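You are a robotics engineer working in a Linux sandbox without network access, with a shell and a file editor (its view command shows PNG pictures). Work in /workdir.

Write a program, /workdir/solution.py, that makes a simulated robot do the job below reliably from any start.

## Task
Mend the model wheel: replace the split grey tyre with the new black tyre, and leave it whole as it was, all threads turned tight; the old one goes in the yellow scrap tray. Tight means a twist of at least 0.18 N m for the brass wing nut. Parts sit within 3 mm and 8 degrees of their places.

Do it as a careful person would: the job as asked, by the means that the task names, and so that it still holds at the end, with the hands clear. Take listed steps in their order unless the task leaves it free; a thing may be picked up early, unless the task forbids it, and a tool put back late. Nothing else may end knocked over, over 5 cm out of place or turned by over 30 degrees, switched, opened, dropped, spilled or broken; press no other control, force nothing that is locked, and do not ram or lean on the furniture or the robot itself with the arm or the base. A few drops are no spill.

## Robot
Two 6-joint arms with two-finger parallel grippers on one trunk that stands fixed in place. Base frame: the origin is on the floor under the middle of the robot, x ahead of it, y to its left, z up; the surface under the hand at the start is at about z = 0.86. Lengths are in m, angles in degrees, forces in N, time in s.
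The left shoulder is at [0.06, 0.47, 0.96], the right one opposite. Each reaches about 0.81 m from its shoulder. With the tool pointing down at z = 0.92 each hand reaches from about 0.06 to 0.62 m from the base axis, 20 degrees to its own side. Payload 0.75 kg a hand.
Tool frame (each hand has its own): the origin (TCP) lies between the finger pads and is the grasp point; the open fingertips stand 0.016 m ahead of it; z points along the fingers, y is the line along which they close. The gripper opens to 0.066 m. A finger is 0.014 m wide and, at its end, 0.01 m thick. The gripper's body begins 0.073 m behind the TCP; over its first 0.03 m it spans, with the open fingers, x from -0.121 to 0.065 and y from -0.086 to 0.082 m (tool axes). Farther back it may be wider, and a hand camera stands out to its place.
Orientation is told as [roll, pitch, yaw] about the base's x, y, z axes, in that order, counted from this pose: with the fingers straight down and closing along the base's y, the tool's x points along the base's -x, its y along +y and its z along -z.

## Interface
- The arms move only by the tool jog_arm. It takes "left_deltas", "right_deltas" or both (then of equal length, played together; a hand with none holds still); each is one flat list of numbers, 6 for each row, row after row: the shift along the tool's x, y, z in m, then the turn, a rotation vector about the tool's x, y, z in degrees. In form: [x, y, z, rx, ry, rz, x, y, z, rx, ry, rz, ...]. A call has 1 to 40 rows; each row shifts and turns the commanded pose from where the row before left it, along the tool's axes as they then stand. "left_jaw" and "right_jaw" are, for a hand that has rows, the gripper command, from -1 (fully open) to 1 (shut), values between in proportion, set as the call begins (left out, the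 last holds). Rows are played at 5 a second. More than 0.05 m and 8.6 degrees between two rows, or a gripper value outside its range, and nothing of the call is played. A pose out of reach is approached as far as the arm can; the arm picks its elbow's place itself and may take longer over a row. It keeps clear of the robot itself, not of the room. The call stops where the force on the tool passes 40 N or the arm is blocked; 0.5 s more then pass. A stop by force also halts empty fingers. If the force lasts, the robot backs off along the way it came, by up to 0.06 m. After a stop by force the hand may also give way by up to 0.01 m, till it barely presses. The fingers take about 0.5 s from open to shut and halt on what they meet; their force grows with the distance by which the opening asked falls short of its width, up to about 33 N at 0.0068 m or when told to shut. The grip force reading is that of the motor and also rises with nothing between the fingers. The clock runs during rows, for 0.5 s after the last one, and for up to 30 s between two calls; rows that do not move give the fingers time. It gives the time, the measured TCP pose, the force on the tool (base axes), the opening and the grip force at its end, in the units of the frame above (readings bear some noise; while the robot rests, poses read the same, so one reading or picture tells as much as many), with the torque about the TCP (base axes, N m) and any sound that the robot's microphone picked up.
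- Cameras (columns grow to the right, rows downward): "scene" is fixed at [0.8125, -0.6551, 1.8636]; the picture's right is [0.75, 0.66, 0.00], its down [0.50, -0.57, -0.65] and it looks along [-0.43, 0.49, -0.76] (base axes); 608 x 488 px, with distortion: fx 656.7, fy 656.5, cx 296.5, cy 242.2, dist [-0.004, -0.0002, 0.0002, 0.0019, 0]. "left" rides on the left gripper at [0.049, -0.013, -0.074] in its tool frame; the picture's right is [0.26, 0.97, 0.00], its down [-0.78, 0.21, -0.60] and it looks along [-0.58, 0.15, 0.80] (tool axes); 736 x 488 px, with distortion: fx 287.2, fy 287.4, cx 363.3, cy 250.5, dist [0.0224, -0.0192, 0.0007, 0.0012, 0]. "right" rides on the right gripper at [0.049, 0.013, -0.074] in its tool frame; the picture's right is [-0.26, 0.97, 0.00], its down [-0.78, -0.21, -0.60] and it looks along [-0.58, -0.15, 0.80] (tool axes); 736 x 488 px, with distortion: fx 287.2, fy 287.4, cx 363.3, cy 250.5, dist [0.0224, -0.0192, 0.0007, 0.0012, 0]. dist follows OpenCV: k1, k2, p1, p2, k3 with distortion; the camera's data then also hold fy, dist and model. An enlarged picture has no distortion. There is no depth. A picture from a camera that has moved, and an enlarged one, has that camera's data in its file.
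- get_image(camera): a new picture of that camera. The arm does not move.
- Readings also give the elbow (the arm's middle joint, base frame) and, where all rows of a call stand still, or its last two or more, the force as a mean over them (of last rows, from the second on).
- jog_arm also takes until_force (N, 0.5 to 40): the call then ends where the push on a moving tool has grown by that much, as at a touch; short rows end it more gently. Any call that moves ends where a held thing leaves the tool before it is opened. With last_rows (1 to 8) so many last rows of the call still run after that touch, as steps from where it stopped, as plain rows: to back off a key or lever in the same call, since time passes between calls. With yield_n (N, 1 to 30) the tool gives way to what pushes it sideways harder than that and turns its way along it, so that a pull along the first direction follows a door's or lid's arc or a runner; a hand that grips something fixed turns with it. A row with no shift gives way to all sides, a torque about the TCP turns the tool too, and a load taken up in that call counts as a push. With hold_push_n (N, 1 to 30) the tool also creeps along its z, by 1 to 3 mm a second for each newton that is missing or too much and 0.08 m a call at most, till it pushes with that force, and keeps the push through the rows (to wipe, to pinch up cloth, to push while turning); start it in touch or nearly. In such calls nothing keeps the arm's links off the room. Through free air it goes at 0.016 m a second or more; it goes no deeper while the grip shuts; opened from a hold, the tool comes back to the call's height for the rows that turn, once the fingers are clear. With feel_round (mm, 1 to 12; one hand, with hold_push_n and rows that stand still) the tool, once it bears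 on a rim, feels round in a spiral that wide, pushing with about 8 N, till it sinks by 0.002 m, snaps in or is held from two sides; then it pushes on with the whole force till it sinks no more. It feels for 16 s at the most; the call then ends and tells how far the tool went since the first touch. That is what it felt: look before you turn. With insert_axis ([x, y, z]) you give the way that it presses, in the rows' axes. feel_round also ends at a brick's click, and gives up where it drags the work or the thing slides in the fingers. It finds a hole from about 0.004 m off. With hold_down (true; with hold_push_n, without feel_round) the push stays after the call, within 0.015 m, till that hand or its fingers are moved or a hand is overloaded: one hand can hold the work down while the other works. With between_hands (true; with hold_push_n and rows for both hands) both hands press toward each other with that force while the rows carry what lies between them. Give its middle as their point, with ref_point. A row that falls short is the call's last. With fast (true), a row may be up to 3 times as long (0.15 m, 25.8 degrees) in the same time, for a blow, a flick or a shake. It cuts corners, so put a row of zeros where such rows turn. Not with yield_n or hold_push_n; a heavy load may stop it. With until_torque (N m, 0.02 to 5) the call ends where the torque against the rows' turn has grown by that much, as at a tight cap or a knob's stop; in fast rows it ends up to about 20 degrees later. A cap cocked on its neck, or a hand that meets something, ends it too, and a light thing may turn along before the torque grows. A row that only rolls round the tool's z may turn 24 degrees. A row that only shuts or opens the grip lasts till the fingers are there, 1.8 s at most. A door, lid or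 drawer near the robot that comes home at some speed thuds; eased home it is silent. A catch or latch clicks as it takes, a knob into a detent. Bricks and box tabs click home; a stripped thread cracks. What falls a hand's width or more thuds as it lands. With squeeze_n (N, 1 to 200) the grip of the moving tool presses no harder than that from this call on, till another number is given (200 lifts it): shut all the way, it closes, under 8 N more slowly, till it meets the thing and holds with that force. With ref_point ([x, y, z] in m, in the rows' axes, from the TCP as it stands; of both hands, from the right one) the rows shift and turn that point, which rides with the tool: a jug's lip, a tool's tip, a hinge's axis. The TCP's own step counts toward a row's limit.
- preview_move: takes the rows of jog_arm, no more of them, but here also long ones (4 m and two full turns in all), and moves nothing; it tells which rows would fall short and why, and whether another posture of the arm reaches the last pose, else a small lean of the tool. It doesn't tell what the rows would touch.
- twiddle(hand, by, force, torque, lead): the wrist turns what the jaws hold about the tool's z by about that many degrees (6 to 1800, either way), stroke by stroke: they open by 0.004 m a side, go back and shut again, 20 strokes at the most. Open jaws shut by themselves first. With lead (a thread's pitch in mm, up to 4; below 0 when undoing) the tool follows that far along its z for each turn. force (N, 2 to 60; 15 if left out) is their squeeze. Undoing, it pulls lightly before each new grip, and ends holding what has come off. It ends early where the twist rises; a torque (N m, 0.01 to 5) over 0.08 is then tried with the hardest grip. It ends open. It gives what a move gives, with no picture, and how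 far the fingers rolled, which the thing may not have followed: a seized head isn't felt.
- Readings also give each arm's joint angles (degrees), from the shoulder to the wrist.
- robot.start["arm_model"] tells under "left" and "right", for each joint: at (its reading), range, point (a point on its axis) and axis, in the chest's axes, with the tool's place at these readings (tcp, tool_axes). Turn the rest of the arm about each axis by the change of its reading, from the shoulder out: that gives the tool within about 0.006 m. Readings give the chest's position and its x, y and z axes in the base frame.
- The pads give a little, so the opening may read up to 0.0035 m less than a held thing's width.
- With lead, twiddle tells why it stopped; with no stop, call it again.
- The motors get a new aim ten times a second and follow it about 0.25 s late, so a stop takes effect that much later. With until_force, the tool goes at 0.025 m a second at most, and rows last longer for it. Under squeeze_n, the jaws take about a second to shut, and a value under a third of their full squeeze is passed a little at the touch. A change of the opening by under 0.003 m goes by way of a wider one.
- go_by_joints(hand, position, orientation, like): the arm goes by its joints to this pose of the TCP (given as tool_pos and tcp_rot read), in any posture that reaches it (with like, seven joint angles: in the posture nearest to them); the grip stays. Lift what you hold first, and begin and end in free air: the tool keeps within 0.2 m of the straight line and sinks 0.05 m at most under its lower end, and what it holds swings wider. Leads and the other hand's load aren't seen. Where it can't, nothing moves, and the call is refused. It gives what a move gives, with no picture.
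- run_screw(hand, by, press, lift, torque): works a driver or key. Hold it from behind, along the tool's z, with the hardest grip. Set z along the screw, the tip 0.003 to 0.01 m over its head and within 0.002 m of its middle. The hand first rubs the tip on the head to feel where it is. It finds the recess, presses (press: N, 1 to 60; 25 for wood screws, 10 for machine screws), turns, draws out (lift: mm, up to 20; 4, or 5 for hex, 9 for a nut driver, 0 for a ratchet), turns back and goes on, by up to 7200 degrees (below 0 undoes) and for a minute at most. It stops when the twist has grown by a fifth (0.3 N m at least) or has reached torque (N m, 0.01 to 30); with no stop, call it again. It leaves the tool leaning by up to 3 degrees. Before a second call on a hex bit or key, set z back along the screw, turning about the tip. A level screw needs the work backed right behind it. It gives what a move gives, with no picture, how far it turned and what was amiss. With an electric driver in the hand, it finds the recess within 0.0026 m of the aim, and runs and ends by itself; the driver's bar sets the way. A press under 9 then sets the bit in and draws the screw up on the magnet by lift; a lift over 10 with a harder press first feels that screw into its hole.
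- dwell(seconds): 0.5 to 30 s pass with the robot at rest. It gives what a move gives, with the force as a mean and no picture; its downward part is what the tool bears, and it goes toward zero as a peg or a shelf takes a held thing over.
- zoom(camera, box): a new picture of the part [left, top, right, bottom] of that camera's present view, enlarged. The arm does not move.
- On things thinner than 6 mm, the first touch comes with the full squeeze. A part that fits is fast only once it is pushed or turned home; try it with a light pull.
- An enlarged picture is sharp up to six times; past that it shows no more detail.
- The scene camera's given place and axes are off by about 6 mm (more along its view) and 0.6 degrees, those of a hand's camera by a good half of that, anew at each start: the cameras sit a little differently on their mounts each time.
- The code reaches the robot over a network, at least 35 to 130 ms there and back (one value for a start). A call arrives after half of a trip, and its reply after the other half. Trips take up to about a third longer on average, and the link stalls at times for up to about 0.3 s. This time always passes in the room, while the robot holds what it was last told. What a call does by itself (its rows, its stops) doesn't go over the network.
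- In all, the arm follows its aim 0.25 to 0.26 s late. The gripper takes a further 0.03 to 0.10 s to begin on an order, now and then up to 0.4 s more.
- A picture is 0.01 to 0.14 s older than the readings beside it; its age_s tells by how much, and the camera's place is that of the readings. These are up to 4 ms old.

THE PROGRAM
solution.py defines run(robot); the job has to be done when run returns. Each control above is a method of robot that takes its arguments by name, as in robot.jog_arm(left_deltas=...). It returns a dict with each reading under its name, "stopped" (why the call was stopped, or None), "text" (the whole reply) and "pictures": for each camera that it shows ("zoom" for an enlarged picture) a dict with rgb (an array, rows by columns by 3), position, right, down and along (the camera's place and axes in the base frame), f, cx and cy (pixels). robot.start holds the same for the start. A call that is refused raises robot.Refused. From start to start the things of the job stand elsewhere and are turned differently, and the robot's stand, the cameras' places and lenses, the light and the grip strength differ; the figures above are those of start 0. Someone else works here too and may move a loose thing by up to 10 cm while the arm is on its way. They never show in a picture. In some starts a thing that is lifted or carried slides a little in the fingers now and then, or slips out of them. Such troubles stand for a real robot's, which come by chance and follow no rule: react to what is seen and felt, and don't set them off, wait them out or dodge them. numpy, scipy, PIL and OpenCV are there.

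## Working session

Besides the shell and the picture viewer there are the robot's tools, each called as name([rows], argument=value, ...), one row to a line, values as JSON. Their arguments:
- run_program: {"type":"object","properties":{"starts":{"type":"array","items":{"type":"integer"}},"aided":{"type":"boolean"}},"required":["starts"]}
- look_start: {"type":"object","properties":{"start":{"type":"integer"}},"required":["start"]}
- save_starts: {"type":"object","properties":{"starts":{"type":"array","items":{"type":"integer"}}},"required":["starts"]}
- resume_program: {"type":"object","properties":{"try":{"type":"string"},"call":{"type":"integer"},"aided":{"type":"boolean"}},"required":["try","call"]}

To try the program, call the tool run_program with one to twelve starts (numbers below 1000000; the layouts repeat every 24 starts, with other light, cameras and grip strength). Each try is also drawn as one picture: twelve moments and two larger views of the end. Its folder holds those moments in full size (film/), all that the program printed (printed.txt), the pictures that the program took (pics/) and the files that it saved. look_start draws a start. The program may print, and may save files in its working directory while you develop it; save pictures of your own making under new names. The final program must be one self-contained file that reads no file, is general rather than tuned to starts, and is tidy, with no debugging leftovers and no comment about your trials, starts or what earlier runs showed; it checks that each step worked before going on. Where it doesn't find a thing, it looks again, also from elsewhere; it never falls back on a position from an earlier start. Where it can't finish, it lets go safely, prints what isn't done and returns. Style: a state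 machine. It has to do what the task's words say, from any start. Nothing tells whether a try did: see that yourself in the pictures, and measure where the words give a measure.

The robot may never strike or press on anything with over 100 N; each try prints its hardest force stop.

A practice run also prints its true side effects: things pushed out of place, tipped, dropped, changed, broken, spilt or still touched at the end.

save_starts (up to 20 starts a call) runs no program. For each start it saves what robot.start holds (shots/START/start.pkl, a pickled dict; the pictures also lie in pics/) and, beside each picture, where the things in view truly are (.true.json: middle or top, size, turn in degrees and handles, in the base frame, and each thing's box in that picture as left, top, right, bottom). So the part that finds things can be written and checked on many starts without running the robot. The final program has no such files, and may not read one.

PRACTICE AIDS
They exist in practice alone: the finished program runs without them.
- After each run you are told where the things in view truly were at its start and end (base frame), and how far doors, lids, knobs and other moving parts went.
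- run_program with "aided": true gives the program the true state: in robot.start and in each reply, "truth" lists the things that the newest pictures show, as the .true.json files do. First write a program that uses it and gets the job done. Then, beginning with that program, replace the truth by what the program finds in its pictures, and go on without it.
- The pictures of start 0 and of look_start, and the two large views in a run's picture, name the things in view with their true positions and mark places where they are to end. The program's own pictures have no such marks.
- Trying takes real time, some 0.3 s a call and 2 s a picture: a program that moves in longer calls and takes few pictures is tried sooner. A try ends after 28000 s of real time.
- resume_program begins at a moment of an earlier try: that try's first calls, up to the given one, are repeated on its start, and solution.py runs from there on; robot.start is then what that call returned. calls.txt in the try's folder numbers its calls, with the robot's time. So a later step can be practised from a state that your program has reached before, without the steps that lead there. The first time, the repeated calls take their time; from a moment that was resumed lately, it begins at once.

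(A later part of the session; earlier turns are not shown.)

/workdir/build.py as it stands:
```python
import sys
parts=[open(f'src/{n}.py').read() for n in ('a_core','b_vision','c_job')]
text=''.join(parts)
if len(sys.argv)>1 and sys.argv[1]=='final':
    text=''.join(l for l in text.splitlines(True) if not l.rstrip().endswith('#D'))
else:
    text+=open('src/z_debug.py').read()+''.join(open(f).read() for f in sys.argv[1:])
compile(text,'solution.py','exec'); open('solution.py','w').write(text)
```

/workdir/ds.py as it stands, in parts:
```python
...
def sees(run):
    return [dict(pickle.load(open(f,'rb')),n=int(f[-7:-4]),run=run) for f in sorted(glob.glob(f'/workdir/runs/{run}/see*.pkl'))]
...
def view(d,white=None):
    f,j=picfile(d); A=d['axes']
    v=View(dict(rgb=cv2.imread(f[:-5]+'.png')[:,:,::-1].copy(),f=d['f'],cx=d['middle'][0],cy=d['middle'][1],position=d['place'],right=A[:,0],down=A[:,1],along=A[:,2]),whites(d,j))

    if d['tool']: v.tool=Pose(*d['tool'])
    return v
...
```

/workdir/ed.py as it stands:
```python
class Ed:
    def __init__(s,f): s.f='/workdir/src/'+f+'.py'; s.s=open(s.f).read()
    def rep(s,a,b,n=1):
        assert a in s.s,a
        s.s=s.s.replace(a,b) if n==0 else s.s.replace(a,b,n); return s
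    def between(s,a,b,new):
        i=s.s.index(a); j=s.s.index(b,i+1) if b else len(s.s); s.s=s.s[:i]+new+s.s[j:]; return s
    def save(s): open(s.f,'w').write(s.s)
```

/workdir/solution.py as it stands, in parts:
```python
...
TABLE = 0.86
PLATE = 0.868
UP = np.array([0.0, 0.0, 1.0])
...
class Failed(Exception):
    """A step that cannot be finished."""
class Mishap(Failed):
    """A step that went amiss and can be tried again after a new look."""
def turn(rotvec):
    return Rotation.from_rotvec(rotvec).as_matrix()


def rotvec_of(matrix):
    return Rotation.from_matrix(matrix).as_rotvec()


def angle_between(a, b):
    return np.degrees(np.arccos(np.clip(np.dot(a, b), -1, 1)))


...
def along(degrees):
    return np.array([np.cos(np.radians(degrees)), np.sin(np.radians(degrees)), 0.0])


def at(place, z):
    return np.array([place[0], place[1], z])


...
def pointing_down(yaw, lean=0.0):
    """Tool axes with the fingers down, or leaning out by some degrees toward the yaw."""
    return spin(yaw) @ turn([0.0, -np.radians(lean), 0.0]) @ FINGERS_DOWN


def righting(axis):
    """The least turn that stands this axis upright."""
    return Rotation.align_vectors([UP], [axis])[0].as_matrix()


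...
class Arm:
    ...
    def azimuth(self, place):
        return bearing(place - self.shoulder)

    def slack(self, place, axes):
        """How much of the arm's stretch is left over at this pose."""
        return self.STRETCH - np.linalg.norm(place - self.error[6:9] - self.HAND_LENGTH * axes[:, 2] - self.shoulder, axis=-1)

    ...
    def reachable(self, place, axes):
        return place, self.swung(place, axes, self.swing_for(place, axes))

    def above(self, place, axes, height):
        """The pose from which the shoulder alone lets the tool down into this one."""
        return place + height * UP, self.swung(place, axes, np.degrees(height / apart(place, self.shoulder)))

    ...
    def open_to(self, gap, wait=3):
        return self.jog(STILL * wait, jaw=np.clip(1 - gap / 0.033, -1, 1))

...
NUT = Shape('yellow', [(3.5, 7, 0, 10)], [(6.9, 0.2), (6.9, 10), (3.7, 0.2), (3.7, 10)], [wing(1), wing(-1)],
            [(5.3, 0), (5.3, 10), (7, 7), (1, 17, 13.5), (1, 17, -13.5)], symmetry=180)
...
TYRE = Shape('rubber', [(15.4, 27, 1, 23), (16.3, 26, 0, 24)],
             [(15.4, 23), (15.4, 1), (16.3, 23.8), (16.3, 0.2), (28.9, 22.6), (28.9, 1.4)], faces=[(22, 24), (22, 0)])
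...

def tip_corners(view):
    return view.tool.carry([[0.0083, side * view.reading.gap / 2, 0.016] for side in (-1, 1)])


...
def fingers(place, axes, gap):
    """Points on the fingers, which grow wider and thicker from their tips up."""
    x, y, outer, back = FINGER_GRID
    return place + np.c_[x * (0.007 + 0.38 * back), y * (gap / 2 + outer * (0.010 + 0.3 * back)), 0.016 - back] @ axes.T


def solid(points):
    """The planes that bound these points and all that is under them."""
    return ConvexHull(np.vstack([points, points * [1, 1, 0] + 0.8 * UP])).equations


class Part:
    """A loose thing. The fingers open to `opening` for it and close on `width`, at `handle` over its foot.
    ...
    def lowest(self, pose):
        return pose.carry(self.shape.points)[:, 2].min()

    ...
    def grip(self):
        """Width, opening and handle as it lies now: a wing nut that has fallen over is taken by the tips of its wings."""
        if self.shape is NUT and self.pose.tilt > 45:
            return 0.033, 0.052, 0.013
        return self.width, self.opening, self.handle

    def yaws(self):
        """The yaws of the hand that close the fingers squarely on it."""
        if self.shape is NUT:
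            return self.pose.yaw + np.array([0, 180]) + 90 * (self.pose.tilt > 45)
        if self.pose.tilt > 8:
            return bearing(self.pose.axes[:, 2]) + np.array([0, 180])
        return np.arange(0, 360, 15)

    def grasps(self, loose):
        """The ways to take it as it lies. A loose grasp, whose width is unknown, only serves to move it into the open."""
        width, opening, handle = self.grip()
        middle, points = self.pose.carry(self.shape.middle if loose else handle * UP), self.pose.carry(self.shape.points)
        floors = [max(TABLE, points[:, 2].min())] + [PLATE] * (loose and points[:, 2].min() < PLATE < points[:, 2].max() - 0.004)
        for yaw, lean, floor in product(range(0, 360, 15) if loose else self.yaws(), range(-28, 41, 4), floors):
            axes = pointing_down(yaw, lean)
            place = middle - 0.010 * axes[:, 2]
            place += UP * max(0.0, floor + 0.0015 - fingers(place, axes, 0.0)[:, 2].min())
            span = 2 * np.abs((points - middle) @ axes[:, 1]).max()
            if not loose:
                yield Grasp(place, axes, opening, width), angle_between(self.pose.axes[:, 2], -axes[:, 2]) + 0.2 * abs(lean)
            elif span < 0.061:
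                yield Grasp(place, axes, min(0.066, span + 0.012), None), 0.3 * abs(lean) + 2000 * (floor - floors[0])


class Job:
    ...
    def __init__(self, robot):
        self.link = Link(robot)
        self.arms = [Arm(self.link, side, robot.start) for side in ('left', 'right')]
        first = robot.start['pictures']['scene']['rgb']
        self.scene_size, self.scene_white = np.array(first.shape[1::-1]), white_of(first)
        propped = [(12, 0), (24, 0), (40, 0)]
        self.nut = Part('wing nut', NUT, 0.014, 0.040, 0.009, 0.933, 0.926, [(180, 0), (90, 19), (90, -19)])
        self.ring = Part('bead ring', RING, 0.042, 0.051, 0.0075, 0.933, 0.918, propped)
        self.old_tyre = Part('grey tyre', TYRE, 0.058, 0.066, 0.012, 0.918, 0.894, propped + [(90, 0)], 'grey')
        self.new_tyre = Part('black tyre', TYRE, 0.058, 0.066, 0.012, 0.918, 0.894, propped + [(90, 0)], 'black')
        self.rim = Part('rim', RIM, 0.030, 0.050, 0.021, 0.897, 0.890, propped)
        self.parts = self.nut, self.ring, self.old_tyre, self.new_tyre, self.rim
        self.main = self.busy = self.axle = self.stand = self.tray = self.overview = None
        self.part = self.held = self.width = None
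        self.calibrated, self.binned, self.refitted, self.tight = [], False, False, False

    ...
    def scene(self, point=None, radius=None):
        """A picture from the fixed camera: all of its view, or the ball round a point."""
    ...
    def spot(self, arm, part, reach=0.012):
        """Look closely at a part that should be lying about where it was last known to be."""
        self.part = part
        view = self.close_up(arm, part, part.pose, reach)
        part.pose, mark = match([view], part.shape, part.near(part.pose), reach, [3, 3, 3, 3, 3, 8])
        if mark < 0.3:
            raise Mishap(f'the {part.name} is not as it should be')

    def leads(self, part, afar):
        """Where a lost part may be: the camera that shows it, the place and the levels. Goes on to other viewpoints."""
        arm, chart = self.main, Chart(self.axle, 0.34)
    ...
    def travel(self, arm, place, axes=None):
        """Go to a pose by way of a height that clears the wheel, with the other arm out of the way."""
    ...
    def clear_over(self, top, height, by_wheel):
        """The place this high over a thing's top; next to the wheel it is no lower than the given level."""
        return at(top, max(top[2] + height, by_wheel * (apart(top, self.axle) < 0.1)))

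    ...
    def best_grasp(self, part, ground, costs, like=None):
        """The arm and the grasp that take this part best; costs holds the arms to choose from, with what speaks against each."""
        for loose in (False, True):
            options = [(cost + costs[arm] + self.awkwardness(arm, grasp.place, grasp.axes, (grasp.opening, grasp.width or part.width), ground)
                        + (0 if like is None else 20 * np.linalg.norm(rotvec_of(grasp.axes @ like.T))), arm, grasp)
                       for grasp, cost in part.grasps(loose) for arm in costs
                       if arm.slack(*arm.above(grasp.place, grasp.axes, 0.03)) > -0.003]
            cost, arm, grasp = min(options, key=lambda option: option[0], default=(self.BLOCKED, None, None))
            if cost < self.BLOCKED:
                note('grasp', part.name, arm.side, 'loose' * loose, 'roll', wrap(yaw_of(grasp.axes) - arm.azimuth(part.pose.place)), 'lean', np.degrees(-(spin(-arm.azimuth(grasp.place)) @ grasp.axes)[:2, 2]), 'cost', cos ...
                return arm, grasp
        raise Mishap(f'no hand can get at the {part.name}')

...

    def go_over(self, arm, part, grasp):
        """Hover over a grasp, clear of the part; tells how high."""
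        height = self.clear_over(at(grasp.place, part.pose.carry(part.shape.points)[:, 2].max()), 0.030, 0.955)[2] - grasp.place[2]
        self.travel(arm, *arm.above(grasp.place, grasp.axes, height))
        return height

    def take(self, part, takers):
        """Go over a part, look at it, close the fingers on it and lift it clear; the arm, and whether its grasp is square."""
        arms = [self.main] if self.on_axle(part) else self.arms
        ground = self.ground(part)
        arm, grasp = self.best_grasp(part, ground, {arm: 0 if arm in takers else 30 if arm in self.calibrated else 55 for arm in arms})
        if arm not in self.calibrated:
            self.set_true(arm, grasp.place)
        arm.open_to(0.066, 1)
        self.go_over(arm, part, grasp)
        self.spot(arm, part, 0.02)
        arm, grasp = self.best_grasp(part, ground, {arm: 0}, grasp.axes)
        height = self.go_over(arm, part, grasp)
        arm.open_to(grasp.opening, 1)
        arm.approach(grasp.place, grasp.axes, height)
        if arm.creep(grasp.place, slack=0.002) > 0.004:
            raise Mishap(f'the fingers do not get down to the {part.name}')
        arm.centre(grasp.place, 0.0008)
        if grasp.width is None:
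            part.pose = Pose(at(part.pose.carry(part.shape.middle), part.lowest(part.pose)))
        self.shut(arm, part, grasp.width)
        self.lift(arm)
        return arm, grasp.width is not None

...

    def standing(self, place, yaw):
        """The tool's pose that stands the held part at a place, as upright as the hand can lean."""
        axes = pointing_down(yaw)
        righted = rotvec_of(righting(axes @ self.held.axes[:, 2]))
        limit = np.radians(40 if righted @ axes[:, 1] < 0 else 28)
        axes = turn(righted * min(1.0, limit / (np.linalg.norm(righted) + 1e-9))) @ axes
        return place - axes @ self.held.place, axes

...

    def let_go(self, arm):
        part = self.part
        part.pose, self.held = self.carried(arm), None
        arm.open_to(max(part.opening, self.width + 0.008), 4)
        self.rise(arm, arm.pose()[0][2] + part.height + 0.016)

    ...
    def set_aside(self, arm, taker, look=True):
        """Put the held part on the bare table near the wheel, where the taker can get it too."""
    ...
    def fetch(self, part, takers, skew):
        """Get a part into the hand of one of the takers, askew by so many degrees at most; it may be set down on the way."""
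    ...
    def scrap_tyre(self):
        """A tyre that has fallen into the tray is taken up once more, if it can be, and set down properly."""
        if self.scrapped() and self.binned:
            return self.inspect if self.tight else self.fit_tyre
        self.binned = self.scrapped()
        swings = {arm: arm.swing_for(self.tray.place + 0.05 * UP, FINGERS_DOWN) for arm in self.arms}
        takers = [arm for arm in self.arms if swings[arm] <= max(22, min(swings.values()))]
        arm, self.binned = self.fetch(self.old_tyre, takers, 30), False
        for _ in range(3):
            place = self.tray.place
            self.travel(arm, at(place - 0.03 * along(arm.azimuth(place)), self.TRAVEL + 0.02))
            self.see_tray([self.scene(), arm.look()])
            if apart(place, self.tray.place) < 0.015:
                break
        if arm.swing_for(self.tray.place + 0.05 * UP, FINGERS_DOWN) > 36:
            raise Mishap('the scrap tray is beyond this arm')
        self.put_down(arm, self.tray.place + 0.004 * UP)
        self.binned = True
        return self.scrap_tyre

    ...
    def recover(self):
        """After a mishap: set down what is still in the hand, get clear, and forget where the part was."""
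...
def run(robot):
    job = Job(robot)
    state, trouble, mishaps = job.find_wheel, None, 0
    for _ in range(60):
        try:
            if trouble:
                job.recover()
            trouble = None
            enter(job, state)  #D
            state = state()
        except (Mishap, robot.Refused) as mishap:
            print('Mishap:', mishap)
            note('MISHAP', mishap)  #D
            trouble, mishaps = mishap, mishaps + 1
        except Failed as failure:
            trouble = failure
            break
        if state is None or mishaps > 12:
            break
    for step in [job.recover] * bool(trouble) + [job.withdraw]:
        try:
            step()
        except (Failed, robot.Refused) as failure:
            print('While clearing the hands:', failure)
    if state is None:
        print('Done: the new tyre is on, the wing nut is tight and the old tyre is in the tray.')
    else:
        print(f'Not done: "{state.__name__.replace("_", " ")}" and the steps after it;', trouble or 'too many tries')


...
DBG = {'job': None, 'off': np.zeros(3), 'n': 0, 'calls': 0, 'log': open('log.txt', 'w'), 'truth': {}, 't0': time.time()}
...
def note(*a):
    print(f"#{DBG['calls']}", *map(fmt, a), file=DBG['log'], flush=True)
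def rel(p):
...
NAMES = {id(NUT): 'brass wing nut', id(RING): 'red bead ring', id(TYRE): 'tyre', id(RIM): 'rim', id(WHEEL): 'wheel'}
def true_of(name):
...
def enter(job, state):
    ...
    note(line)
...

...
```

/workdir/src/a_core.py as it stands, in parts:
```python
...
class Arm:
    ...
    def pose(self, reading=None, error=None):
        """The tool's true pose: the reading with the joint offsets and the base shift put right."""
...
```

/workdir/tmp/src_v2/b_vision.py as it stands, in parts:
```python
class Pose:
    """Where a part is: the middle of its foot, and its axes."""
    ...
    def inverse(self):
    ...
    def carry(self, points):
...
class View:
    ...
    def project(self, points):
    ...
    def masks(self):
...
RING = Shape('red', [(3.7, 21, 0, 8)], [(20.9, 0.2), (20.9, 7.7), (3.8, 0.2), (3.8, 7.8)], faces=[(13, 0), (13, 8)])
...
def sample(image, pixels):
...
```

```bash
cd /workdir && for d in runs/0[123]*; do [ -f $d/log.txt ] || continue; awk -v d=$(basename $d) '/left the tool/ && !/MISHAP/ {print d, substr($0,1,150)} /FORCED DROP/ {print d, $0; w=1} /MISHAP the held/ {w=1} w && /SEE/ && /true/ {split($0,a,"|"); print d, "    ->", $4,$5,$6, a[2]; w=0}' $d/log.txt; done | tail -100
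```

```text
025_start4 #361   travel/rise/move r foot=[-67.8 -90.4 959. ] lean=[ 0.2 -0.5] roll=51 aim=[0. 0. 0.] gap=0.2 F=[0.9 0.1 0.4] Tz=0.03 stopped in row 6 (right han
028_start14 #562   put_on/travel/move l foot=[-26.6 -15.3 976.5] lean=[-2.3 -0. ] roll=8 aim=[0. 0. 0.] gap=0.0 F=[-0.1 -1.7 -1.4] Tz=-0.04 stopped in row 4 (left
028_start14 #598   travel/rise/move l foot=[-87.7 -43.3 981.4] lean=[ 0.3 -0. ] roll=32 aim=[0. 0. 0.] gap=0.2 F=[ 6.8 -0.   3.5] Tz=0.0 stopped in row 5 (left ha
029_start0 #191 FORCED DROP wing nut False [  3.6 -21.3 977.8]
029_start0     -> brass wing nut  true [ 24.  -45.  858.6] tilt 90 yaw 84.0
029_start0 #444 FORCED DROP bead ring True [-25.9 -92.8 973.1]
029_start0     -> red bead ring  true [-25.  -92.  860.1] tilt 0 yaw -62.0
029_start12 #181 FORCED DROP wing nut False [-73.2 -44.5 975.9]
029_start12     -> brass wing nut  true [-43.  -70.  858.6] tilt 90 yaw 111.0
029_start12 #227 FORCED DROP bead ring False [ 49.8  32.2 983.9]
029_start12     -> red bead ring  true [ 45.   29.  864.1] tilt 12 yaw -84.0
029_start12 #351 FORCED DROP black tyre True [ -1.2 -50.8 969.6]
029_start12     -> black tyre [  true [  3.  -46.  876.1] tilt 41 yaw 156.0
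029_start12 #403 FORCED DROP black tyre False [ 39.7   0.9 972.1]
029_start12     -> black tyre [  true [ 173.  -175.   860.1] tilt 0 yaw -12.0
029_start15 #201 FORCED DROP wing nut False [ 65.4  64.2 980.5]
029_start15     -> brass wing nut  true [ 68.   62.  859.6] tilt 0 yaw -177.0
029_start15 #254 FORCED DROP bead ring False [-35.3 -32.9 976.4]
029_start15     -> red bead ring  true [-112.   -74.   860.1] tilt 180 yaw 9.0
029_start15 #305 FORCED DROP grey tyre False [ -8.9  19.  976.6]
029_start15     -> grey tyre [  true [-66.  148.  864.1] tilt 0 yaw -70.0
029_start15 #426 FORCED DROP black tyre True [-30.3 -95.8 965.2]
029_start15     -> black tyre [-35.8  true [-37.  -82.  860.1] tilt 0 yaw 115.0
029_start15 #614 FORCED DROP bead ring True [-95.7 -62.2 976.7]
029_start15     -> red bead ring  true [-99.  -54.  860.1] tilt 180 yaw 6.0
029_start15 #763 FORCED DROP wing nut True [ 51.5  44.9 973.1]
029_start15     -> brass wing nut  true [ 52.   44.  859.6] tilt 0 yaw 169.0
029_start21 #236 FORCED DROP wing nut False [-83.2  84.3 979.5]
029_start21     -> brass wing nut  true [-84.   85.  859.6] tilt 0 yaw -16.0
029_start21 #492 FORCED DROP bead ring True [ -1.2  -4.5 972.1]
029_start21     -> red bead ring  true [-18.  -43.  865.1] tilt 13 yaw -54.0
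029_start22 #165 FORCED DROP wing nut False [ -1.6  -0.7 978.5]
029_start22     -> brass wing nut  true [-56.  -50.  859.6] tilt 0 yaw 126.0
029_start22 #277 FORCED DROP grey tyre False [-64.6  92.1 980.1]
029_start22     -> grey tyre [  true [-68.   86.  877.1] tilt 90 yaw -31.0
029_start7 #208 FORCED DROP wing nut False [-14.    7.8 969.1]
029_start7     -> brass wing nut  true [-15.    8.  925.6] tilt 0 yaw -130.0
029_start7 #563 FORCED DROP wing nut True [  1.2  -0.1 971.1]
029_start7     -> brass wing nut  true [  2.   -1.  932.6] tilt 2 yaw -67.0
031_start0 #161 FORCED DROP wing nut False [ -7.2 -22.6 979.4]
031_start0     -> brass wing nut  true [-10.  -70.  857.6] tilt 128 yaw -124.0
031_start12 #199 FORCED DROP wing nut False [-71.6  61.8 981. ]
031_start12     -> brass wing nut  true [-48.   44.  859.6] tilt 0 yaw 2.0
031_start12 #249 FORCED DROP bead ring False [-45.6 -40.7 975.3]
031_start12     -> red bead ring  true [ -62.  -107.   877.1] tilt 90 yaw 81.0
031_start12 #397 FORCED DROP black tyre True [ -0.3 -40.6 971.4]
031_start12     -> black tyre [-15.8  true [   0.  -167.   860.1] tilt 180 yaw -167.0
031_start16 #315 FORCED DROP grey tyre False [ -0.8   1.1 977.8]
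031_start16     -> grey tyre [  true [  0.    0.  894.1] tilt 0 yaw -59.0
031_start16 #600 FORCED DROP wing nut True [-32.9  19.8 981.2]
031_start16     -> brass wing nut  true [-33.   19.  865.6] tilt 0 yaw -146.0
031_start19 #205 FORCED DROP wing nut False [-41.   43.4 969.2]
031_start19     -> brass wing nut  true [-51.   23.  858.6] tilt 90 yaw -148.0
031_start19 #282 FORCED DROP bead ring False [  0.2  -0.2 969.1]
031_start19     -> red bead ring  true [  0.   -1.  918.1] tilt 0 yaw -56.0
031_start19 #621   travel/move/_dropping l foot=[-66.7 102.4 966.1] lean=[ 2.1 -0.9] roll=6 aim=[0. 0. 0.] gap=0.0 F=[ 7.  -0.6  1.1] Tz=-0.02 stopped in row 2 (l
031_start21 #194 FORCED DROP wing nut False [-80.6  80.6 977.4]
031_start21     -> brass wing nut  true [-82.   83.  859.6] tilt 0 yaw 62.0
031_start21 #489 FORCED DROP bead ring True [ -1.2  -1.3 984.8]
031_start21     -> red bead ring  true [ -7.    0.  930.1] tilt 39 yaw -126.0
031_start21 #704 FORCED DROP wing nut True [-79.7  65.8 974.7]
031_start21     -> brass wing nut  true [-81.   67.  859.6] tilt 0 yaw -35.0
031_start22 #207 FORCED DROP wing nut False [ -0.7  -0.9 962.9]
031_start22     -> brass wing nut  true [  0.    0.  931.6] tilt 0 yaw 159.0
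031_start22 #232   undo_nut/roll_to/_dropping r foot=[ -9.6  11.3 929.7] lean=[1.1 0.6] roll=74 aim=[0. 0. 0.] gap=0.0 F=[-2.8  1.  -3.9] Tz=-0.01 stopped in row 
031_start22 #452 FORCED DROP grey tyre False [-66.2  95.1 979.3]
031_start22     -> grey tyre [-12.3  true [-68.   95.  860.1] tilt 0 yaw -43.0
```

```bash
cd /workdir && grep -n "^#22[0-9]\|^#23[0-9]\|^#21[0-9]" runs/031_start22/log.txt | cut -c1-200; echo; grep "^#61[5-9]\|^#62[0-9]" runs/031_start19/log.txt | cut -c1-200; ls runs/031_start19 | head -20; cat runs/031_start19/printed.txt | tail -20
```

```text
219:#210   recover/open_to/_dropping r p=[ -2.6  -5.9 984.9] lean=[-1.9 -0.2] roll=103 aim=[-2.5 -0.7 10.7] gap=40.0 F=[ 2.8 -0.1  1.3] Tz=0.01  
220:#211   recover/open_to/_dropping r p=[ -2.6  -5.8 984.9] lean=[-1.9 -0.2] roll=103 aim=[-2.6 -0.7 10.7] gap=66.0 F=[-0.7 -0.6 -1.3] Tz=0.01  
221:#211 == undo_nut call 211 t=270 real=314
222:#212   travel/move/_dropping r p=[-12.6 -17.1 999.1] lean=[0.  0.1] roll=0 aim=[-1.7  1.2 11.1] gap=66.0 F=[10.8  0.   1.9] Tz=0.0  
223:#213   travel/move/_dropping r p=[-13.1 -17.6 999.2] lean=[0.3 0.1] roll=0 aim=[ 0.1  3.1 11.9] gap=66.0 F=[-0.5 -0.3 -2.2] Tz=-0.02  
224:#214   close_up/look/_dropping r p=[-13.1 -17.5 999.6] lean=[0.2 0.1] roll=0 aim=[ 0.   3.  11.5] gap=66.0 F=[-2.2 -0.5 -2.2] Tz=0.05  
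225:#215 SEE27 locate brass wing nut [  0.6   0.4 930.3] tilt 1.6 yaw 159 m=0.59 | true [  0.    0.  931.6] tilt 0 yaw 159.0
226:#216   travel/move/_dropping r p=[  -1.6    0.4 1000.7] lean=[-4.1 -0.1] roll=-69 aim=[1.  1.6 0.9] gap=66.0 F=[-8.9  0.1 -2.6] Tz=0.0  
227:#217   travel/move/_dropping r p=[  0.3   1.9 984.1] lean=[-4. -0.] roll=-69 aim=[-0.4  0.4 -4.9] gap=66.0 F=[ 1.4 -0.8  2.9] Tz=-0.04  
228:#218   grip_nut/open_to/_dropping r p=[  0.6   1.8 982.2] lean=[-4.1 -0. ] roll=-69 aim=[-0.5  0.7 -3. ] gap=39.7 F=[2.5 0.2 2.3] Tz=0.0  
229:#219   approach/move/_dropping r p=[  0.3   0.3 968.3] lean=[-2.4  0.3] roll=-69 aim=[-0.9  0.7 -3.3] gap=39.7 F=[-2.4  0.3  0.4] Tz=0.0  
230:#220   creep/nudge/_dropping r p=[ -1.1  -0.1 963.7] lean=[-1.5  0.1] roll=-69 aim=[-0.  -0.1 -0.7] gap=39.7 F=[-6.9  0.4 -1.4] Tz=0.02  
231:#221   creep/nudge/_dropping r p=[ -1.2  -0.1 962.8] lean=[-1.4 -0. ] roll=-69 aim=[ 0.6 -0.7 -1.9] gap=39.7 F=[-3.9 -0.3  0.6] Tz=-0.02  
232:#222   creep/nudge/_dropping r p=[ -0.3   1.  961.9] lean=[-1.7  0. ] roll=-69 aim=[-0.2 -1.3 -3. ] gap=39.7 F=[-2.7  0.9  0.8] Tz=0.02  
233:#223   creep/nudge/_dropping r p=[ -0.3   0.2 957.6] lean=[-1.  0.] roll=-69 aim=[-0.  -1.4 -0.7] gap=39.7 F=[-7.9 -0.9 -1. ] Tz=0.01  
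234:#224   creep/nudge/_dropping r p=[ -0.3  -0.3 955.3] lean=[-0.5  0. ] roll=-69 aim=[ 0.3 -1.3 -0.4] gap=39.7 F=[-8.8  0.3 -0.8] Tz=-0.03  
235:#225   creep/nudge/_dropping r p=[  0.5   0.3 954.5] lean=[-0.7  0.1] roll=-69 aim=[-0.4 -1.1 -1.6] gap=39.7 F=[-1.1 -0.2  0.1] Tz=-0.01  
236:#226   creep/nudge/_dropping r p=[  0.6   0.3 954.1] lean=[-0.7  0.1] roll=-69 aim=[-0.8 -1.1 -3.2] gap=39.7 F=[-3.3 -0.7  0.7] Tz=-0.03  
237:#227   creep/nudge/_dropping r p=[  1.   -0.1 952.6] lean=[-0.5  0.3] roll=-69 aim=[-1.3 -0.5 -3.7] gap=39.7 F=[-3.7  0.2  0.7] Tz=-0.01  
238:#228   creep/nudge/_dropping r p=[  0.4   0.  950.4] lean=[-0.2  0.1] roll=-69 aim=[-1.4 -0.4 -3.6] gap=39.7 F=[-1.2  0.   0.8] Tz=-0.03  
239:#229   creep/nudge/_dropping r p=[ -0.8  -1.3 946. ] lean=[ 0.8 -0. ] roll=-69 aim=[ 0.1 -0.3 -1.3] gap=39.7 F=[-8.1 -0.  -1.6] Tz=0.03  
240:#230   creep/nudge/_dropping r p=[ -0.2  -0.7 947.3] lean=[0.7 0.1] roll=-69 aim=[-0.8 -0.2  1.4] gap=39.7 F=[-7.6  0.5 -2.3] Tz=0.01  
241:#231   shut/open_to/_dropping r p=[ -0.1  -0.5 947.3] lean=[0.7 0.1] roll=-69 aim=[-1.  -0.3  1.4] gap=13.0 F=[-1.1  0.2  1.4] Tz=-0.02  
242:#232   undo_nut/roll_to/_dropping r foot=[ -9.6  11.3 929.7] lean=[1.1 0.6] roll=74 aim=[0. 0. 0.] gap=0.0 F=[-2.8  1.  -3.9] Tz=-0.01 stopped in row 9 (right hand): the held thing left the tool; 
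243:#232 MISHAP stopped in row 9 (right hand): the held thing left the tool; the commanded pose is now the measured one
244:#233   recover/open_to/_dropping r p=[ -8.5  11.8 946.5] lean=[-0.5 -0.5] roll=74 aim=[ 0.1 -0.1  0.2] gap=39.8 F=[ 5.2 -0.1  1.6] Tz=0.04  
245:#234   rise/move/_dropping r p=[ -8.6   9.8 986.7] lean=[ 0.  -0.5] roll=74 aim=[1.5 1.2 2.5] gap=39.8 F=[-5.3 -0.5 -2.5] Tz=-0.01  
246:#235   recover/open_to/_dropping r p=[ -8.6   9.7 987. ] lean=[ 0.  -0.5] roll=74 aim=[1.6 1.3 2.2] gap=66.1 F=[-2.7  0.4 -0.6] Tz=-0.01  
247:#235 == undo_nut call 235 t=302 real=347
248:#236   travel/move/_dropping r p=[-12.3 -12.5 992.8] lean=[0.6 0.1] roll=0 aim=[-1.   0.2  9. ] gap=66.1 F=[ 2.8 -0.3 -1. ] Tz=0.02  
249:#237   travel/move/_dropping r p=[ -13.   -14.6 1000.6] lean=[-0.2 -0. ] roll=0 aim=[-1.6  0.1  8.5] gap=66.1 F=[10.2  0.6  1.7] Tz=0.01  
250:#238   close_up/look/_dropping r p=[ -13.1  -14.7 1000.7] lean=[-0.2 -0. ] roll=0 aim=[-1.5  0.1  8.4] gap=66.1 F=[8.8 0.2 2.6] Tz=0.01  
251:#239 SEE28 locate brass wing nut [ -0.2  -0.3 931.8] tilt 1.2 yaw 21 m=0.58 | true [  0.    0.  931.6] tilt 0 yaw -159.0

#615   centre/nudge/_dropping l p=[-64.9 100.9 877.6] lean=[-1.3  0.2] roll=6 aim=[ 1.6  1.2 -0.5] gap=51.3 F=[0.9 0.3 0.6] Tz=0.03  
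#616   shut/open_to/_dropping l p=[-64.8 100.8 877.7] lean=[-1.4  0.1] roll=5 aim=[ 1.4  1.2 -0.6] gap=40.5 F=[-2.7  0.2 -0.4] Tz=0.02  
#617   rise/move/_dropping l foot=[-66.9 104.7 874.6] lean=[ 4. -0.] roll=5 aim=[4.8 1.3 9. ] gap=40.5 F=[-0.1  0.6 -3. ] Tz=-0.01  
#618   close_up/look/_dropping l foot=[-66.9 104.6 875.1] lean=[ 4. -0.] roll=5 aim=[4.7 1.4 8.5] gap=40.5 F=[ 0.6  0.3 -3.2] Tz=0.01  
#619 SEE65 in_hand red bead ring [-67.  103.3 874.9] tilt 2.2 yaw -63 m=0.81 | true [-66.  105.  875.1] tilt 1 yaw -120.0
#619 held bead ring [ 0.2 -0.1 17.8] [-2. -1.] -162.7
#620   rise/move/_dropping l foot=[-68.  104.2 970. ] lean=[ 1.8 -0.9] roll=6 aim=[3.3 1.7 9.7] gap=4.5 F=[ 2.4 -0.2 -1.8] Tz=-0.02  
#621   travel/move/_dropping l foot=[-66.7 102.4 966.1] lean=[ 2.1 -0.9] roll=6 aim=[0. 0. 0.] gap=0.0 F=[ 7.  -0.6  1.1] Tz=-0.02 stopped in row 2 (left hand): the held thing left the tool; the comma
#621 MISHAP stopped in row 2 (left hand): the held thing left the tool; the commanded pose is now the measured one
#622   recover/open_to/_dropping l p=[-67.1 103.3 984.1] lean=[ 0.2 -0. ] roll=6 aim=[ 1.2 -0.2 -0.2] gap=40.0 F=[ 3.2  0.5 -0.7] Tz=-0.05  
#623   recover/open_to/_dropping l p=[-67.2 103.7 984.2] lean=[ 0.3 -0.1] roll=6 aim=[ 1.5 -0.4 -0.3] gap=66.1 F=[ 4.4  0.6 -0.8] Tz=-0.01  
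#623 == fit_ring call 623 t=738 real=843
#624   travel/move/_dropping l p=[ -13.5   19.1 1006.8] lean=[-0.8 -0.1] roll=1 aim=[ 4.8 -2.1 -6.7] gap=66.1 F=[-9.4 -0.1 -3.1] Tz=0.01  
#625   travel/move/_dropping l p=[ -11.5   15.3 1001.2] lean=[-0.3  0.1] roll=0 aim=[ 3.9 -2.6 -8. ] gap=66.1 F=[-10.9   0.   -3.4] Tz=0.04  
#626   close_up/look/_dropping l p=[ -11.5   15.2 1001.3] lean=[-0.3  0.1] roll=0 aim=[ 3.8 -2.5 -8.1] gap=66.1 F=[-9.4  0.5 -4.1] Tz=0.03  
#627 SEE66 locate red bead ring [-14.6   9.5 927.9] tilt 38.1 yaw -57 m=0.06 | true [-67.  106.  860.1] tilt 0 yaw -111.0
#628   on_table/look/_dropping l p=[ -11.    14.6 1001.5] lean=[-0.3  0.1] roll=0 aim=[ 3.  -2.6 -8.3] gap=66.1 F=[-9.   0.1 -2.2] Tz=0.01  
calls.txt
film
film.png
log.txt
pics
printed.txt
see001.jpg
see001.pkl
see002.jpg
see002.pkl
see003.jpg
see003.pkl
see004.jpg
see004.pkl
see005.jpg
see005.pkl
see006.jpg
see006.pkl
see007.jpg
see007.pkl
  File "<frozen runpy>", line 88, in _run_code
  File "solution.py", line 1365, in run
    state = state()
  File "solution.py", line 1280, in start_nut
    arm = self.fetch(self.nut, [self.main], 6)
  File "solution.py", line 1086, in fetch
    arm, square = self.take(part, takers)
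                  ~~~~~~~~~^^^^^^^^^^^^^^
  File "solution.py", line 980, in take
    arm, grasp = self.best_grasp(part, ground, {arm: 0 if arm in takers else 30 if arm in self.calibrated else 55 for arm in arms})
                 ~~~~~~~~~~~~~~~^^^^^^^^^^^^^^^^^^^^^^^^^^^^^^^^^^^^^^^^^^^^^^^^^^^^^^^^^^^^^^^^^^^^^^^^^^^^^^^^^^^^^^^^^^^^^^^^^^^
  File "solution.py", line 953, in best_grasp
    for grasp, cost in part.grasps(loose) for arm in costs
                       ~~~~~~~~~~~^^^^^^^
  File "solution.py", line 730, in grasps
    floors = [max(TABLE, points[:, 2].min())] + [PLATE] * (loose and points[:, 2].min() < PLATE < points[:, 2].max() - 0.004)
                                                ~~~~~~~~^~~~~~~~~~~~~~~~~~~~~~~~~~~~~~~~~~~~~~~~~~~~~~~~~~~~~~~~~~~~~~~~~~~~~
TypeError: can't multiply sequence by non-int of type 'numpy.bool'
```

```bash
cd /workdir && cat src/x_hand.py; cat ds.py; cat t22.py | head -40; sed -n 1,40p body.py
```

```text
def run(robot):
    job = Job(robot); DBG['job'] = job
    job.find_wheel(); arm = job.main; out = []
    for roll in (-150, -105, -60, -15, 30, 75, 120):
        p = at(job.axle + [0.06, -0.1, 0], 1.0)
        for _ in range(2): arm.move(*arm.reachable(p, pointing_down(arm.azimuth(p) + roll)))
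        arm.jog(STILL * 3)
        P, R = arm.pose(); v = job.scene(P + 0.05 * UP, 0.12)
        out.append(dict(rgb=v.rgb, f=v.f, cx=v.middle[0], cy=v.middle[1], position=v.place, right=v.axes[:, 0], down=v.axes[:, 1], along=v.axes[:, 2], P=P, R=R, gap=arm.now().gap))
    pickle.dump(out, open('hand.pkl', 'wb'))
    job.travel(arm, at(job.axle, 1.0)); v = arm.look(arm.box_round(ball(at(job.axle, .88), .06)))
    pickle.dump(dict(rgb=v.rgb, f=v.f, cx=v.middle[0], cy=v.middle[1], position=v.place, right=v.axes[:, 0], down=v.axes[:, 1], along=v.axes[:, 2], axle=job.axle), open('top.pkl', 'wb'))
import pickle,glob,os,sys,json,numpy as np,cv2
os.makedirs('/workdir/tmp/w',exist_ok=True); _c=os.getcwd(); os.chdir('/workdir/tmp/w'); sys.path.insert(0,'/workdir')
import solution as S
from solution import *
os.chdir(_c); S.record=lambda *a:None; S.note=lambda *a:None
SH={'brass wing nut':NUT,'red bead ring':RING,'split grey tyre':TYRE,'new black tyre':TYRE,'grey tyre':TYRE,'black tyre':TYRE,'rim':RIM,'wheel':WHEEL}
def sees(run):
    return [dict(pickle.load(open(f,'rb')),n=int(f[-7:-4]),run=run) for f in sorted(glob.glob(f'/workdir/runs/{run}/see*.pkl'))]
_J={}
def picfile(d):
    run=d['run']
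    if run not in _J: _J[run]=[(f,json.load(open(f))) for f in sorted(glob.glob(f'/workdir/runs/{run}/pics/*zoom.json'))]
    c=[(abs(j['f']-d['f'])+abs(j['cx']-d['middle'][0])+abs(j['cy']-d['middle'][1]),abs(int(os.path.basename(f).split('_')[0])-d['call']),f,j) for f,j in _J[run]]
    c=[x for x in c if x[0]<0.3]
    return min(c,key=lambda x:x[1])[2:]
def view(d,white=None):
    f,j=picfile(d); A=d['axes']
    v=View(dict(rgb=cv2.imread(f[:-5]+'.png')[:,:,::-1].copy(),f=d['f'],cx=d['middle'][0],cy=d['middle'][1],position=d['place'],right=A[:,0],down=A[:,1],along=A[:,2]),whites(d,j))

    if d['tool']: v.tool=Pose(*d['tool'])
    return v
def whites(d,j):
    run=d['run']; W={c:white_of(cv2.imread(f'/workdir/runs/{run}/pics/000_{c}.png')[:,:,::-1]) for c in('left','right','scene')}
    if not d['tool']: return W['scene']
    t=Pose(*d['tool']); return W['left' if t.inverse().carry(d['place'])[1]<0 else 'right']
from ds import *
import collections
R=collections.defaultdict(list)
for run in sorted(os.path.basename(r) for r in glob.glob('runs/02[78]_*')):
    for d in sees(run):
        if not d['true'] or d['name'] not in SH: continue
        try: v=view(d)
        except Exception as e: continue
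        sh=SH[d['name']]; p=Pose(*d['pose'])
        err=np.linalg.norm(p.carry(sh.middle)-d['true']['centre']-d['off'])
        m=likeness([v],sh,p); t=tinted(v,sh,p,'grey' if 'grey' in d['name'] else 'black') if 'tyre' in d['name'] else 1
        R[d['name'],d['who'],err<0.012].append((round(m,2),round(m*t,2),round(d['m'],2),run[-7:],d['n']))
for k in sorted(R):
    L=sorted(R[k]); print(k,len(L),*(L[:3] if k[2] else L[-4:]))

def run(robot):
    link=Link(robot); a,o,W,T,obs=restore(link,'/workdir/runs/020_start4/state.pkl')
    W0=at(W,0); az=a.azimuth(W); D=pointing_down(90)
    a.settle(at(W,0.959),D,0.0005,0.002)
    for k in range(16):
        a.nudge(a.sideways(W,0.0003)-UP*0.0018)
        if a.now().force[2]>5: break
    for k in range(14):
        r=a.roll(180,until_torque=0.12,step=10)
        if r['stopped']: print(k); say(a,'cw',W0); break
        a.open_to(0.040); a.roll(-180); a.settle(at(W,max(0.946,0.951-0.0005*k)),D,0.001,0.002,6); a.open_to(0,4)
    if a.now().joints[5]>1.2:
        D=pointing_down(yaw_of(a.pose()[1])+180); a.open_to(0.040); a.roll(-180); a.settle(at(W,0.946),D,0.001,0.002,6); a.open_to(0,4)
    for k in range(26):
        r=a.jog([0,0,0,0,0,1.5]*2+STILL*2); n=a.now(); p,R=a.pose()
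        extra=[l for l in r['text'].split('\n') if not l.startswith(('left','right','chest','clock'))]
        s=''
        if k%2==0:
            T=a.link.call('zoom',camera='right',box=[250,80,480,260])['truth']; s=[(t['name'][-3:],t['yaw'],t['tilt']) for t in T if t['name'][-3:] in('nut','rim')]
        print(f"{yaw_of(R):.1f} Tz={n.torque[2]} gap={n.gap*1000:.1f}",s,extra or '')
    a.look(at(W,0.935),0.025)
```

```bash
cd /workdir && cat > t27.py <<'E'
from ds import *
import collections
def heads(v,pose,r):
    eye=pose.inverse().carry(v.place)-RING.middle
    a=np.arange(96)*np.pi/48
    pts=np.c_[r*np.cos(a),r*np.sin(a),np.full(96,0.0085 if eye[2]>0 else -0.0005)]
    red=sample(v.masks['red'].astype(np.float32),v.project(pose.carry(pts))[None])[0]
    return abs(red@np.exp(12j*a))/96, red.mean(), eye[2]/np.linalg.norm(eye)
rows=[]
for run in sorted(os.path.basename(r) for r in glob.glob('runs/0[23][1789]_*')):
    for d in sees(run):
        if not d['true'] or d['name']!='red bead ring': continue
        p=Pose(*d['pose']); err=np.linalg.norm(p.carry(RING.middle)-d['true']['centre']-d['off'])
        if err>0.006 or d['m']<0.3: continue
        try: v=view(d)
        except Exception as e: continue
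        rows.append((d['true']['tilt'],d['who'],bool(d['tool']),run,d['n'],[round(heads(v,p,r/1000)[0],3) for r in (14,15,16,17,18)],np.round(heads(v,p,.016)[1:],2)))
up=[r for r in rows if r[0]<60]; print(len(up),np.median([r[5] for r in up],axis=0),np.min([r[5] for r in up],axis=0))
for r in sorted(up,key=lambda r:r[5][2])[:10]: print(r)
for r in rows:
    if r[0]>=60: print(r)
E
python3 t27.py
```

```text
300 [0.  0.  0.1 0.3 0.3] [0. 0. 0. 0. 0.]
(13, 'calibrate', True, '029_start21', 48, [np.float64(0.0), np.float64(0.0), np.float64(0.0), np.float64(0.0), np.float64(0.0)], array([0. , 0.7]))
(13, 'take', True, '029_start21', 61, [np.float64(0.039), np.float64(0.01), np.float64(0.005), np.float64(0.011), np.float64(0.007)], array([0.4, 0.7]))
(0, 'calibrate', True, '028_start14', 4, [np.float64(0.016), np.float64(0.038), np.float64(0.01), np.float64(0.042), np.float64(0.062)], array([0.4, 0.9]))
(0, 'calibrate', True, '029_start15', 5, [np.float64(0.013), np.float64(0.049), np.float64(0.01), np.float64(0.027), np.float64(0.053)], array([0.6, 0.9]))
(0, 'calibrate', True, '029_start0', 5, [np.float64(0.039), np.float64(0.013), np.float64(0.011), np.float64(0.054), np.float64(0.045)], array([0.8, 0.9]))
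(0, 'calibrate', True, '028_start3', 5, [np.float64(0.02), np.float64(0.028), np.float64(0.013), np.float64(0.017), np.float64(0.047)], array([0.8, 0.9]))
(13, 'calibrate', True, '029_start21', 57, [np.float64(0.035), np.float64(0.006), np.float64(0.013), np.float64(0.0), np.float64(0.0)], array([0.4, 0.7]))
(0, 'calibrate', True, '031_start22', 4, [np.float64(0.021), np.float64(0.014), np.float64(0.013), np.float64(0.023), np.float64(0.053)], array([0.3, 0.9]))
(13, 'calibrate', True, '029_start21', 58, [np.float64(0.037), np.float64(0.046), np.float64(0.016), np.float64(0.02), np.float64(0.044)], array([0.6, 0.8]))
(0, 'calibrate', True, '029_start7', 7, [np.float64(0.037), np.float64(0.019), np.float64(0.017), np.float64(0.057), np.float64(0.05)], array([0.3, 0.9]))
(180, 'locate', False, '029_start15', 33, [np.float64(0.041), np.float64(0.052), np.float64(0.051), np.float64(0.047), np.float64(0.044)], array([0.8, 0.7]))
(180, 'spot', True, '029_start15', 59, [np.float64(0.0), np.float64(0.0), np.float64(0.0), np.float64(0.0), np.float64(0.0)], array([1. , 0.9]))
(178, 'in_hand', True, '029_start15', 60, [np.float64(0.0), np.float64(0.0), np.float64(0.0), np.float64(0.0), np.float64(0.0)], array([1. , 0.8]))
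(180, 'locate', False, '029_start15', 61, [np.float64(0.0), np.float64(0.0), np.float64(0.0), np.float64(0.0), np.float64(0.0)], array([1. , 0.7]))
(180, 'spot', True, '029_start15', 62, [np.float64(0.0), np.float64(0.0), np.float64(0.0), np.float64(0.0), np.float64(0.0)], array([1. , 0.9]))
(179, 'in_hand', True, '029_start15', 63, [np.float64(0.0), np.float64(0.0), np.float64(0.0), np.float64(0.0), np.float64(0.0)], array([1. , 0.8]))
(175, 'in_hand', True, '029_start15', 64, [np.float64(0.0), np.float64(0.0), np.float64(0.0), np.float64(0.0), np.float64(0.0)], array([1. , 0.8]))
(180, 'spot', True, '029_start15', 65, [np.float64(0.0), np.float64(0.0), np.float64(0.0), np.float64(0.0), np.float64(0.0)], array([1. , 0.9]))
(180, 'spot', True, '029_start15', 95, [np.float64(0.042), np.float64(0.052), np.float64(0.054), np.float64(0.044), np.float64(0.033)], array([0.9, 0.9]))
```

```bash
cd /workdir && cat >> t27.py <<'E'
print()
for r in sorted([r for r in up if r[1]!='calibrate'],key=lambda r:max(r[5][3:]))[:14]: print(r[:5],[float(x) for x in r[5]],r[6])
E
sed -i 's/for r in (14,15,16,17,18)/for r in (16,17,17.5,18,19)/' t27.py; python3 t27.py | tail -15; python3 -c "
import re
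"
```

```text
(13, 'take', True, '029_start21', 61) [0.005, 0.011, 0.011, 0.007, 0.037] [0.4 0.7]
(13, 'take', True, '029_start21', 60) [0.046, 0.043, 0.026, 0.02, 0.04] [0.5 1. ]
(13, 'take', True, '029_start21', 62) [0.018, 0.021, 0.038, 0.044, 0.003] [0.6 0.8]
(0, 'undo_nut', True, '027_start6', 37) [0.092, 0.116, 0.128, 0.12, 0.108] [0.5 0.9]
(0, 'undo_nut', True, '029_start7', 29) [0.022, 0.119, 0.132, 0.129, 0.101] [0.5 0.9]
(0, 'undo_nut', True, '028_start20', 25) [0.023, 0.126, 0.146, 0.134, 0.109] [0.6 0.9]
(0, 'undo_nut', True, '031_start0', 26) [0.128, 0.134, 0.162, 0.137, 0.133] [0.4 0.9]
(0, 'undo_nut', True, '028_start6', 26) [0.081, 0.144, 0.144, 0.141, 0.1] [0.5 0.9]
(0, 'undo_nut', True, '031_start19', 27) [0.047, 0.133, 0.134, 0.141, 0.102] [0.5 0.9]
(0, 'undo_nut', True, '027_start2', 38) [0.062, 0.128, 0.151, 0.147, 0.039] [0.5 0.9]
(0, 'undo_nut', True, '028_start3', 25) [0.041, 0.135, 0.14, 0.15, 0.127] [0.5 0.9]
(0, 'undo_nut', True, '028_start2', 26) [0.076, 0.151, 0.151, 0.151, 0.062] [0.4 0.9]
(0, 'undo_nut', True, '028_start14', 26) [0.029, 0.13, 0.142, 0.154, 0.124] [0.5 0.9]
(0, 'undo_nut', True, '027_start5', 34) [0.032, 0.154, 0.156, 0.158, 0.148] [0.6 0.9]
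```

```bash
cd /workdir && cp -r src tmp/src_v3 && cat > tmp/e.py <<'E'
from ed import Ed
b=Ed('b_vision')
b.rep('''def tip_corners(view):''','''def right_side_out(view, pose):
    """The ring's pose, turned over if its twelve bolt heads show that it lies the other way up."""
    eye = pose.inverse().carry(view.place) - RING.middle
    angles = np.arange(96) * 3.75
    circle = 0.0175 * np.array([along(angle) for angle in angles]) + RING.middle + 0.0045 * np.sign(eye[2]) * UP
    red = sample(view.masks['red'].astype(np.float32), view.project(pose.carry(circle))[None])[0]
    heads = abs(red @ np.exp(12j * np.radians(angles))) / len(red)
    wrong = heads < 0.07 and red.mean() > 0.8 if eye[2] > 0 else heads > 0.13
    return pose * Pose(2 * RING.middle, np.diag([1.0, -1.0, -1.0])) if wrong and abs(eye[2]) > 0.3 * np.linalg.norm(eye) else pose


def tip_corners(view):''').save()
c=Ed('c_job')
c.rep('''def solid(points):''','''def clears_table(place, axes):
    """Whether the gripper's body stays off the table at this pose."""
    corners = np.array(list(product((-0.121, 0.065), (-0.086, 0.086), [-0.073])))
    return place[2] + (corners @ axes[2]).min() > TABLE + 0.006


def solid(points):''')
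c.rep('''        """Width, opening and handle as it lies now: a wing nut that has fallen over is taken by the tips of its wings."""
        if self.shape is NUT and self.pose.tilt > 45:
            return 0.033, 0.052, 0.013
        return self.width, self.opening, self.handle
''','''        """Width, opening, handle and the fingertips' least height; a wing nut that has fallen over is taken by its wing tips."""
        if self.shape is NUT and self.pose.tilt > 45:
            return 0.033, 0.052, 0.013, -0.0005
        return self.width, self.opening, self.handle, 0.0015
''')
c.rep("if self.pose.tilt > 8:","if 8 < self.pose.tilt < 172:")
c.rep("width, opening, handle = self.grip()","width, opening, handle, height = self.grip()")
c.rep("floors = [max(TABLE, points[:, 2].min())] + [PLATE] * (loose and points[:, 2].min() < PLATE < points[:, 2].max() - 0.004)",
"""low, high = max(TABLE, points[:, 2].min()), points[:, 2].max()
        floors = [low + height] + ([PLATE + 0.0015] if loose and low < PLATE < high - 0.004 else [])""")
c.rep("range(-28, 41, 4), floors","range(-36, 53, 4), floors")
c.rep("max(0.0, floor + 0.0015 - fingers","max(0.0, floor - fingers")
c.rep("if arm.slack(*arm.above(grasp.place, grasp.axes, 0.03)) > -0.003]","if clears_table(grasp.place, grasp.axes) and arm.slack(*arm.above(grasp.place, grasp.axes, 0.03)) > -0.003]")
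c.rep("propped = [(12, 0), (24, 0), (40, 0)]","propped = [(tilt, 0) for tilt in (12, 24, 40, 56, 72, 90)]")
c.rep("[(180, 0), (90, 19), (90, -19)])","fallen)")
c.rep("        self.nut = Part(","        fallen = [(22, 0), (22, 90), (65, 0), (90, 19), (90, -19), (108, 0), (128, 0), (180, 0)]\n        self.nut = Part(")
c.rep("propped + [(90, 0)]","propped",0)
c.rep('''            raise Mishap(f'the {part.name} is not as it should be')
''','''            raise Mishap(f'the {part.name} is not as it should be')
        if part is self.ring:
            part.pose = right_side_out(view, part.pose)
''')
c.between("    def go_over(","    def take(",'''    def go_over(self, arm, part, grasp, facing=False):
        """Hover over a grasp, clear of the part, or so that the fingers face it; tells how high."""
        height = self.clear_over(at(grasp.place, part.pose.carry(part.shape.points)[:, 2].max()), 0.030, 0.955)[2] - grasp.place[2]
        back = 0.6 * facing * height * at(grasp.axes[:, 2], 0.0)
        self.travel(arm, *arm.above(grasp.place - back, grasp.axes, height))
        return height

''')
c.rep('''        self.go_over(arm, part, grasp)
        self.spot(arm, part, 0.02)
        arm, grasp = self.best_grasp(part, ground, {arm: 0}, grasp.axes)
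''','''        for _ in range(3):
            self.go_over(arm, part, grasp, facing=True)
            self.spot(arm, part, 0.02)
            before, grasp = grasp, self.best_grasp(part, ground, {arm: 0}, grasp.axes)[1]
            if angle_between(before.axes[:, 2], grasp.axes[:, 2]) < 10:
                break
''')
c.between("    def standing(","    def let_go(",'''    def standing(self, place, yaw, lean=90):
        """The tool's pose that stands the held part at a place, as upright as this much lean allows."""
        axes = pointing_down(yaw)
        righted = rotvec_of(righting(axes @ self.held.axes[:, 2]))
        axes = turn(righted * min(1.0, np.radians(lean) / (np.linalg.norm(righted) + 1e-9))) @ axes
        return place - axes @ self.held.place, axes

    def setting_down(self, arm, place, yaw):
        """A pose in reach at which the held part, or else a fingertip, meets the level of this place."""
        for lean in range(56, -1, -2):
            tool_place, axes = arm.reachable(*self.standing(place, yaw, lean))
            pose = Pose(tool_place, axes) * self.held
            low = min(self.part.lowest(pose), fingers(tool_place, axes, self.width)[:, 2].min())
            tool_place = tool_place + place - at(pose.carry(self.part.shape.middle), low)
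            if clears_table(tool_place, axes):
                break
        return tool_place, axes

''')
c.rep('''        except Failed as failure:
            trouble = failure
''','''        except Exception as failure:
            note(traceback.format_exc())  #D
            trouble = failure
''')
c.rep("        except (Failed, robot.Refused) as failure:\n            print('While","        except Exception as failure:\n            print('While")
c.save()
E
PYTHONPATH=. python3 tmp/e.py
cat > src/x_juggle.py <<'E'


def run(robot):
    job = Job(robot); DBG['job'] = job
    rng = np.random.default_rng(int(abs(robot.start['left_tool_pos'][0] * 1e7 + robot.start['right_tool_pos'][1] * 1e5)) + SEED)
    def attempt(f, n=5):
        for k in range(n):
            try:
                if k: job.recover()
                return f()
            except (Mishap, robot.Refused) as m:
                note('MISHAP', m); print('  mishap:', str(m)[:90])
        raise Failed('gave up')
    def until(state, goal):
        while state != goal:
            enter(job, state); state = attempt(state)
    def drop(arm, part, flip):
        way = along(job.main.azimuth(job.axle) + 180 + rng.uniform(-130, 130))
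        p = at(job.axle + rng.uniform(0.03, 0.10) * way, 0.98); p[0] = max(p[0], job.axle[0] - 0.055)
        axes = pointing_down(arm.azimuth(p) + rng.uniform(-90, 90))
        if flip: axes = axes @ turn(np.radians([rng.choice([-1, 1]) * rng.uniform(25, 45), rng.uniform(-20, 20), 0]))
        job.travel(arm, p, axes); note('FORCED DROP', part.name, rel(p))
        try: arm.open_to(0.066, 4)
        except Mishap: pass
        job.held = None; job.recover()
        job.scene(); t = true_of(NAMES[id(part.shape)] if part.shape is not TYRE else part.name)
        print(part.name, 'call', DBG['calls'], 'lies', t and (rel(np.array(t['centre']) + DBG['off']), t['tilt']))
    def juggle(part, skew, n, flip):
        for k in range(n + 1):
            enter(job, job.fetch); c = DBG['calls']
            arm = attempt(lambda: job.fetch(part, [job.main], skew))
            t = true_of(NAMES[id(part.shape)] if part.shape is not TYRE else part.name)
            print('  in hand after', DBG['calls'] - c, 'calls, tilt', t and t['tilt'])
            if k < n: drop(arm, part, flip)
        attempt(lambda: job.set_aside(arm, arm))
    try:
        until(job.find_wheel, job.remove_ring)
        juggle(job.nut, 6, NUTS, True)
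        until(job.remove_ring, job.scrap_tyre)
        juggle(job.ring, 14, RINGS, True)
    except Exception as e:
        note(traceback.format_exc()); print('FAILED', e)
SEED, NUTS, RINGS = 0, 4, 4
E
python3 build.py src/x_juggle.py && grep -n "def run" solution.py
```

```text
1384:def run(robot):
1485:def run(robot):
```

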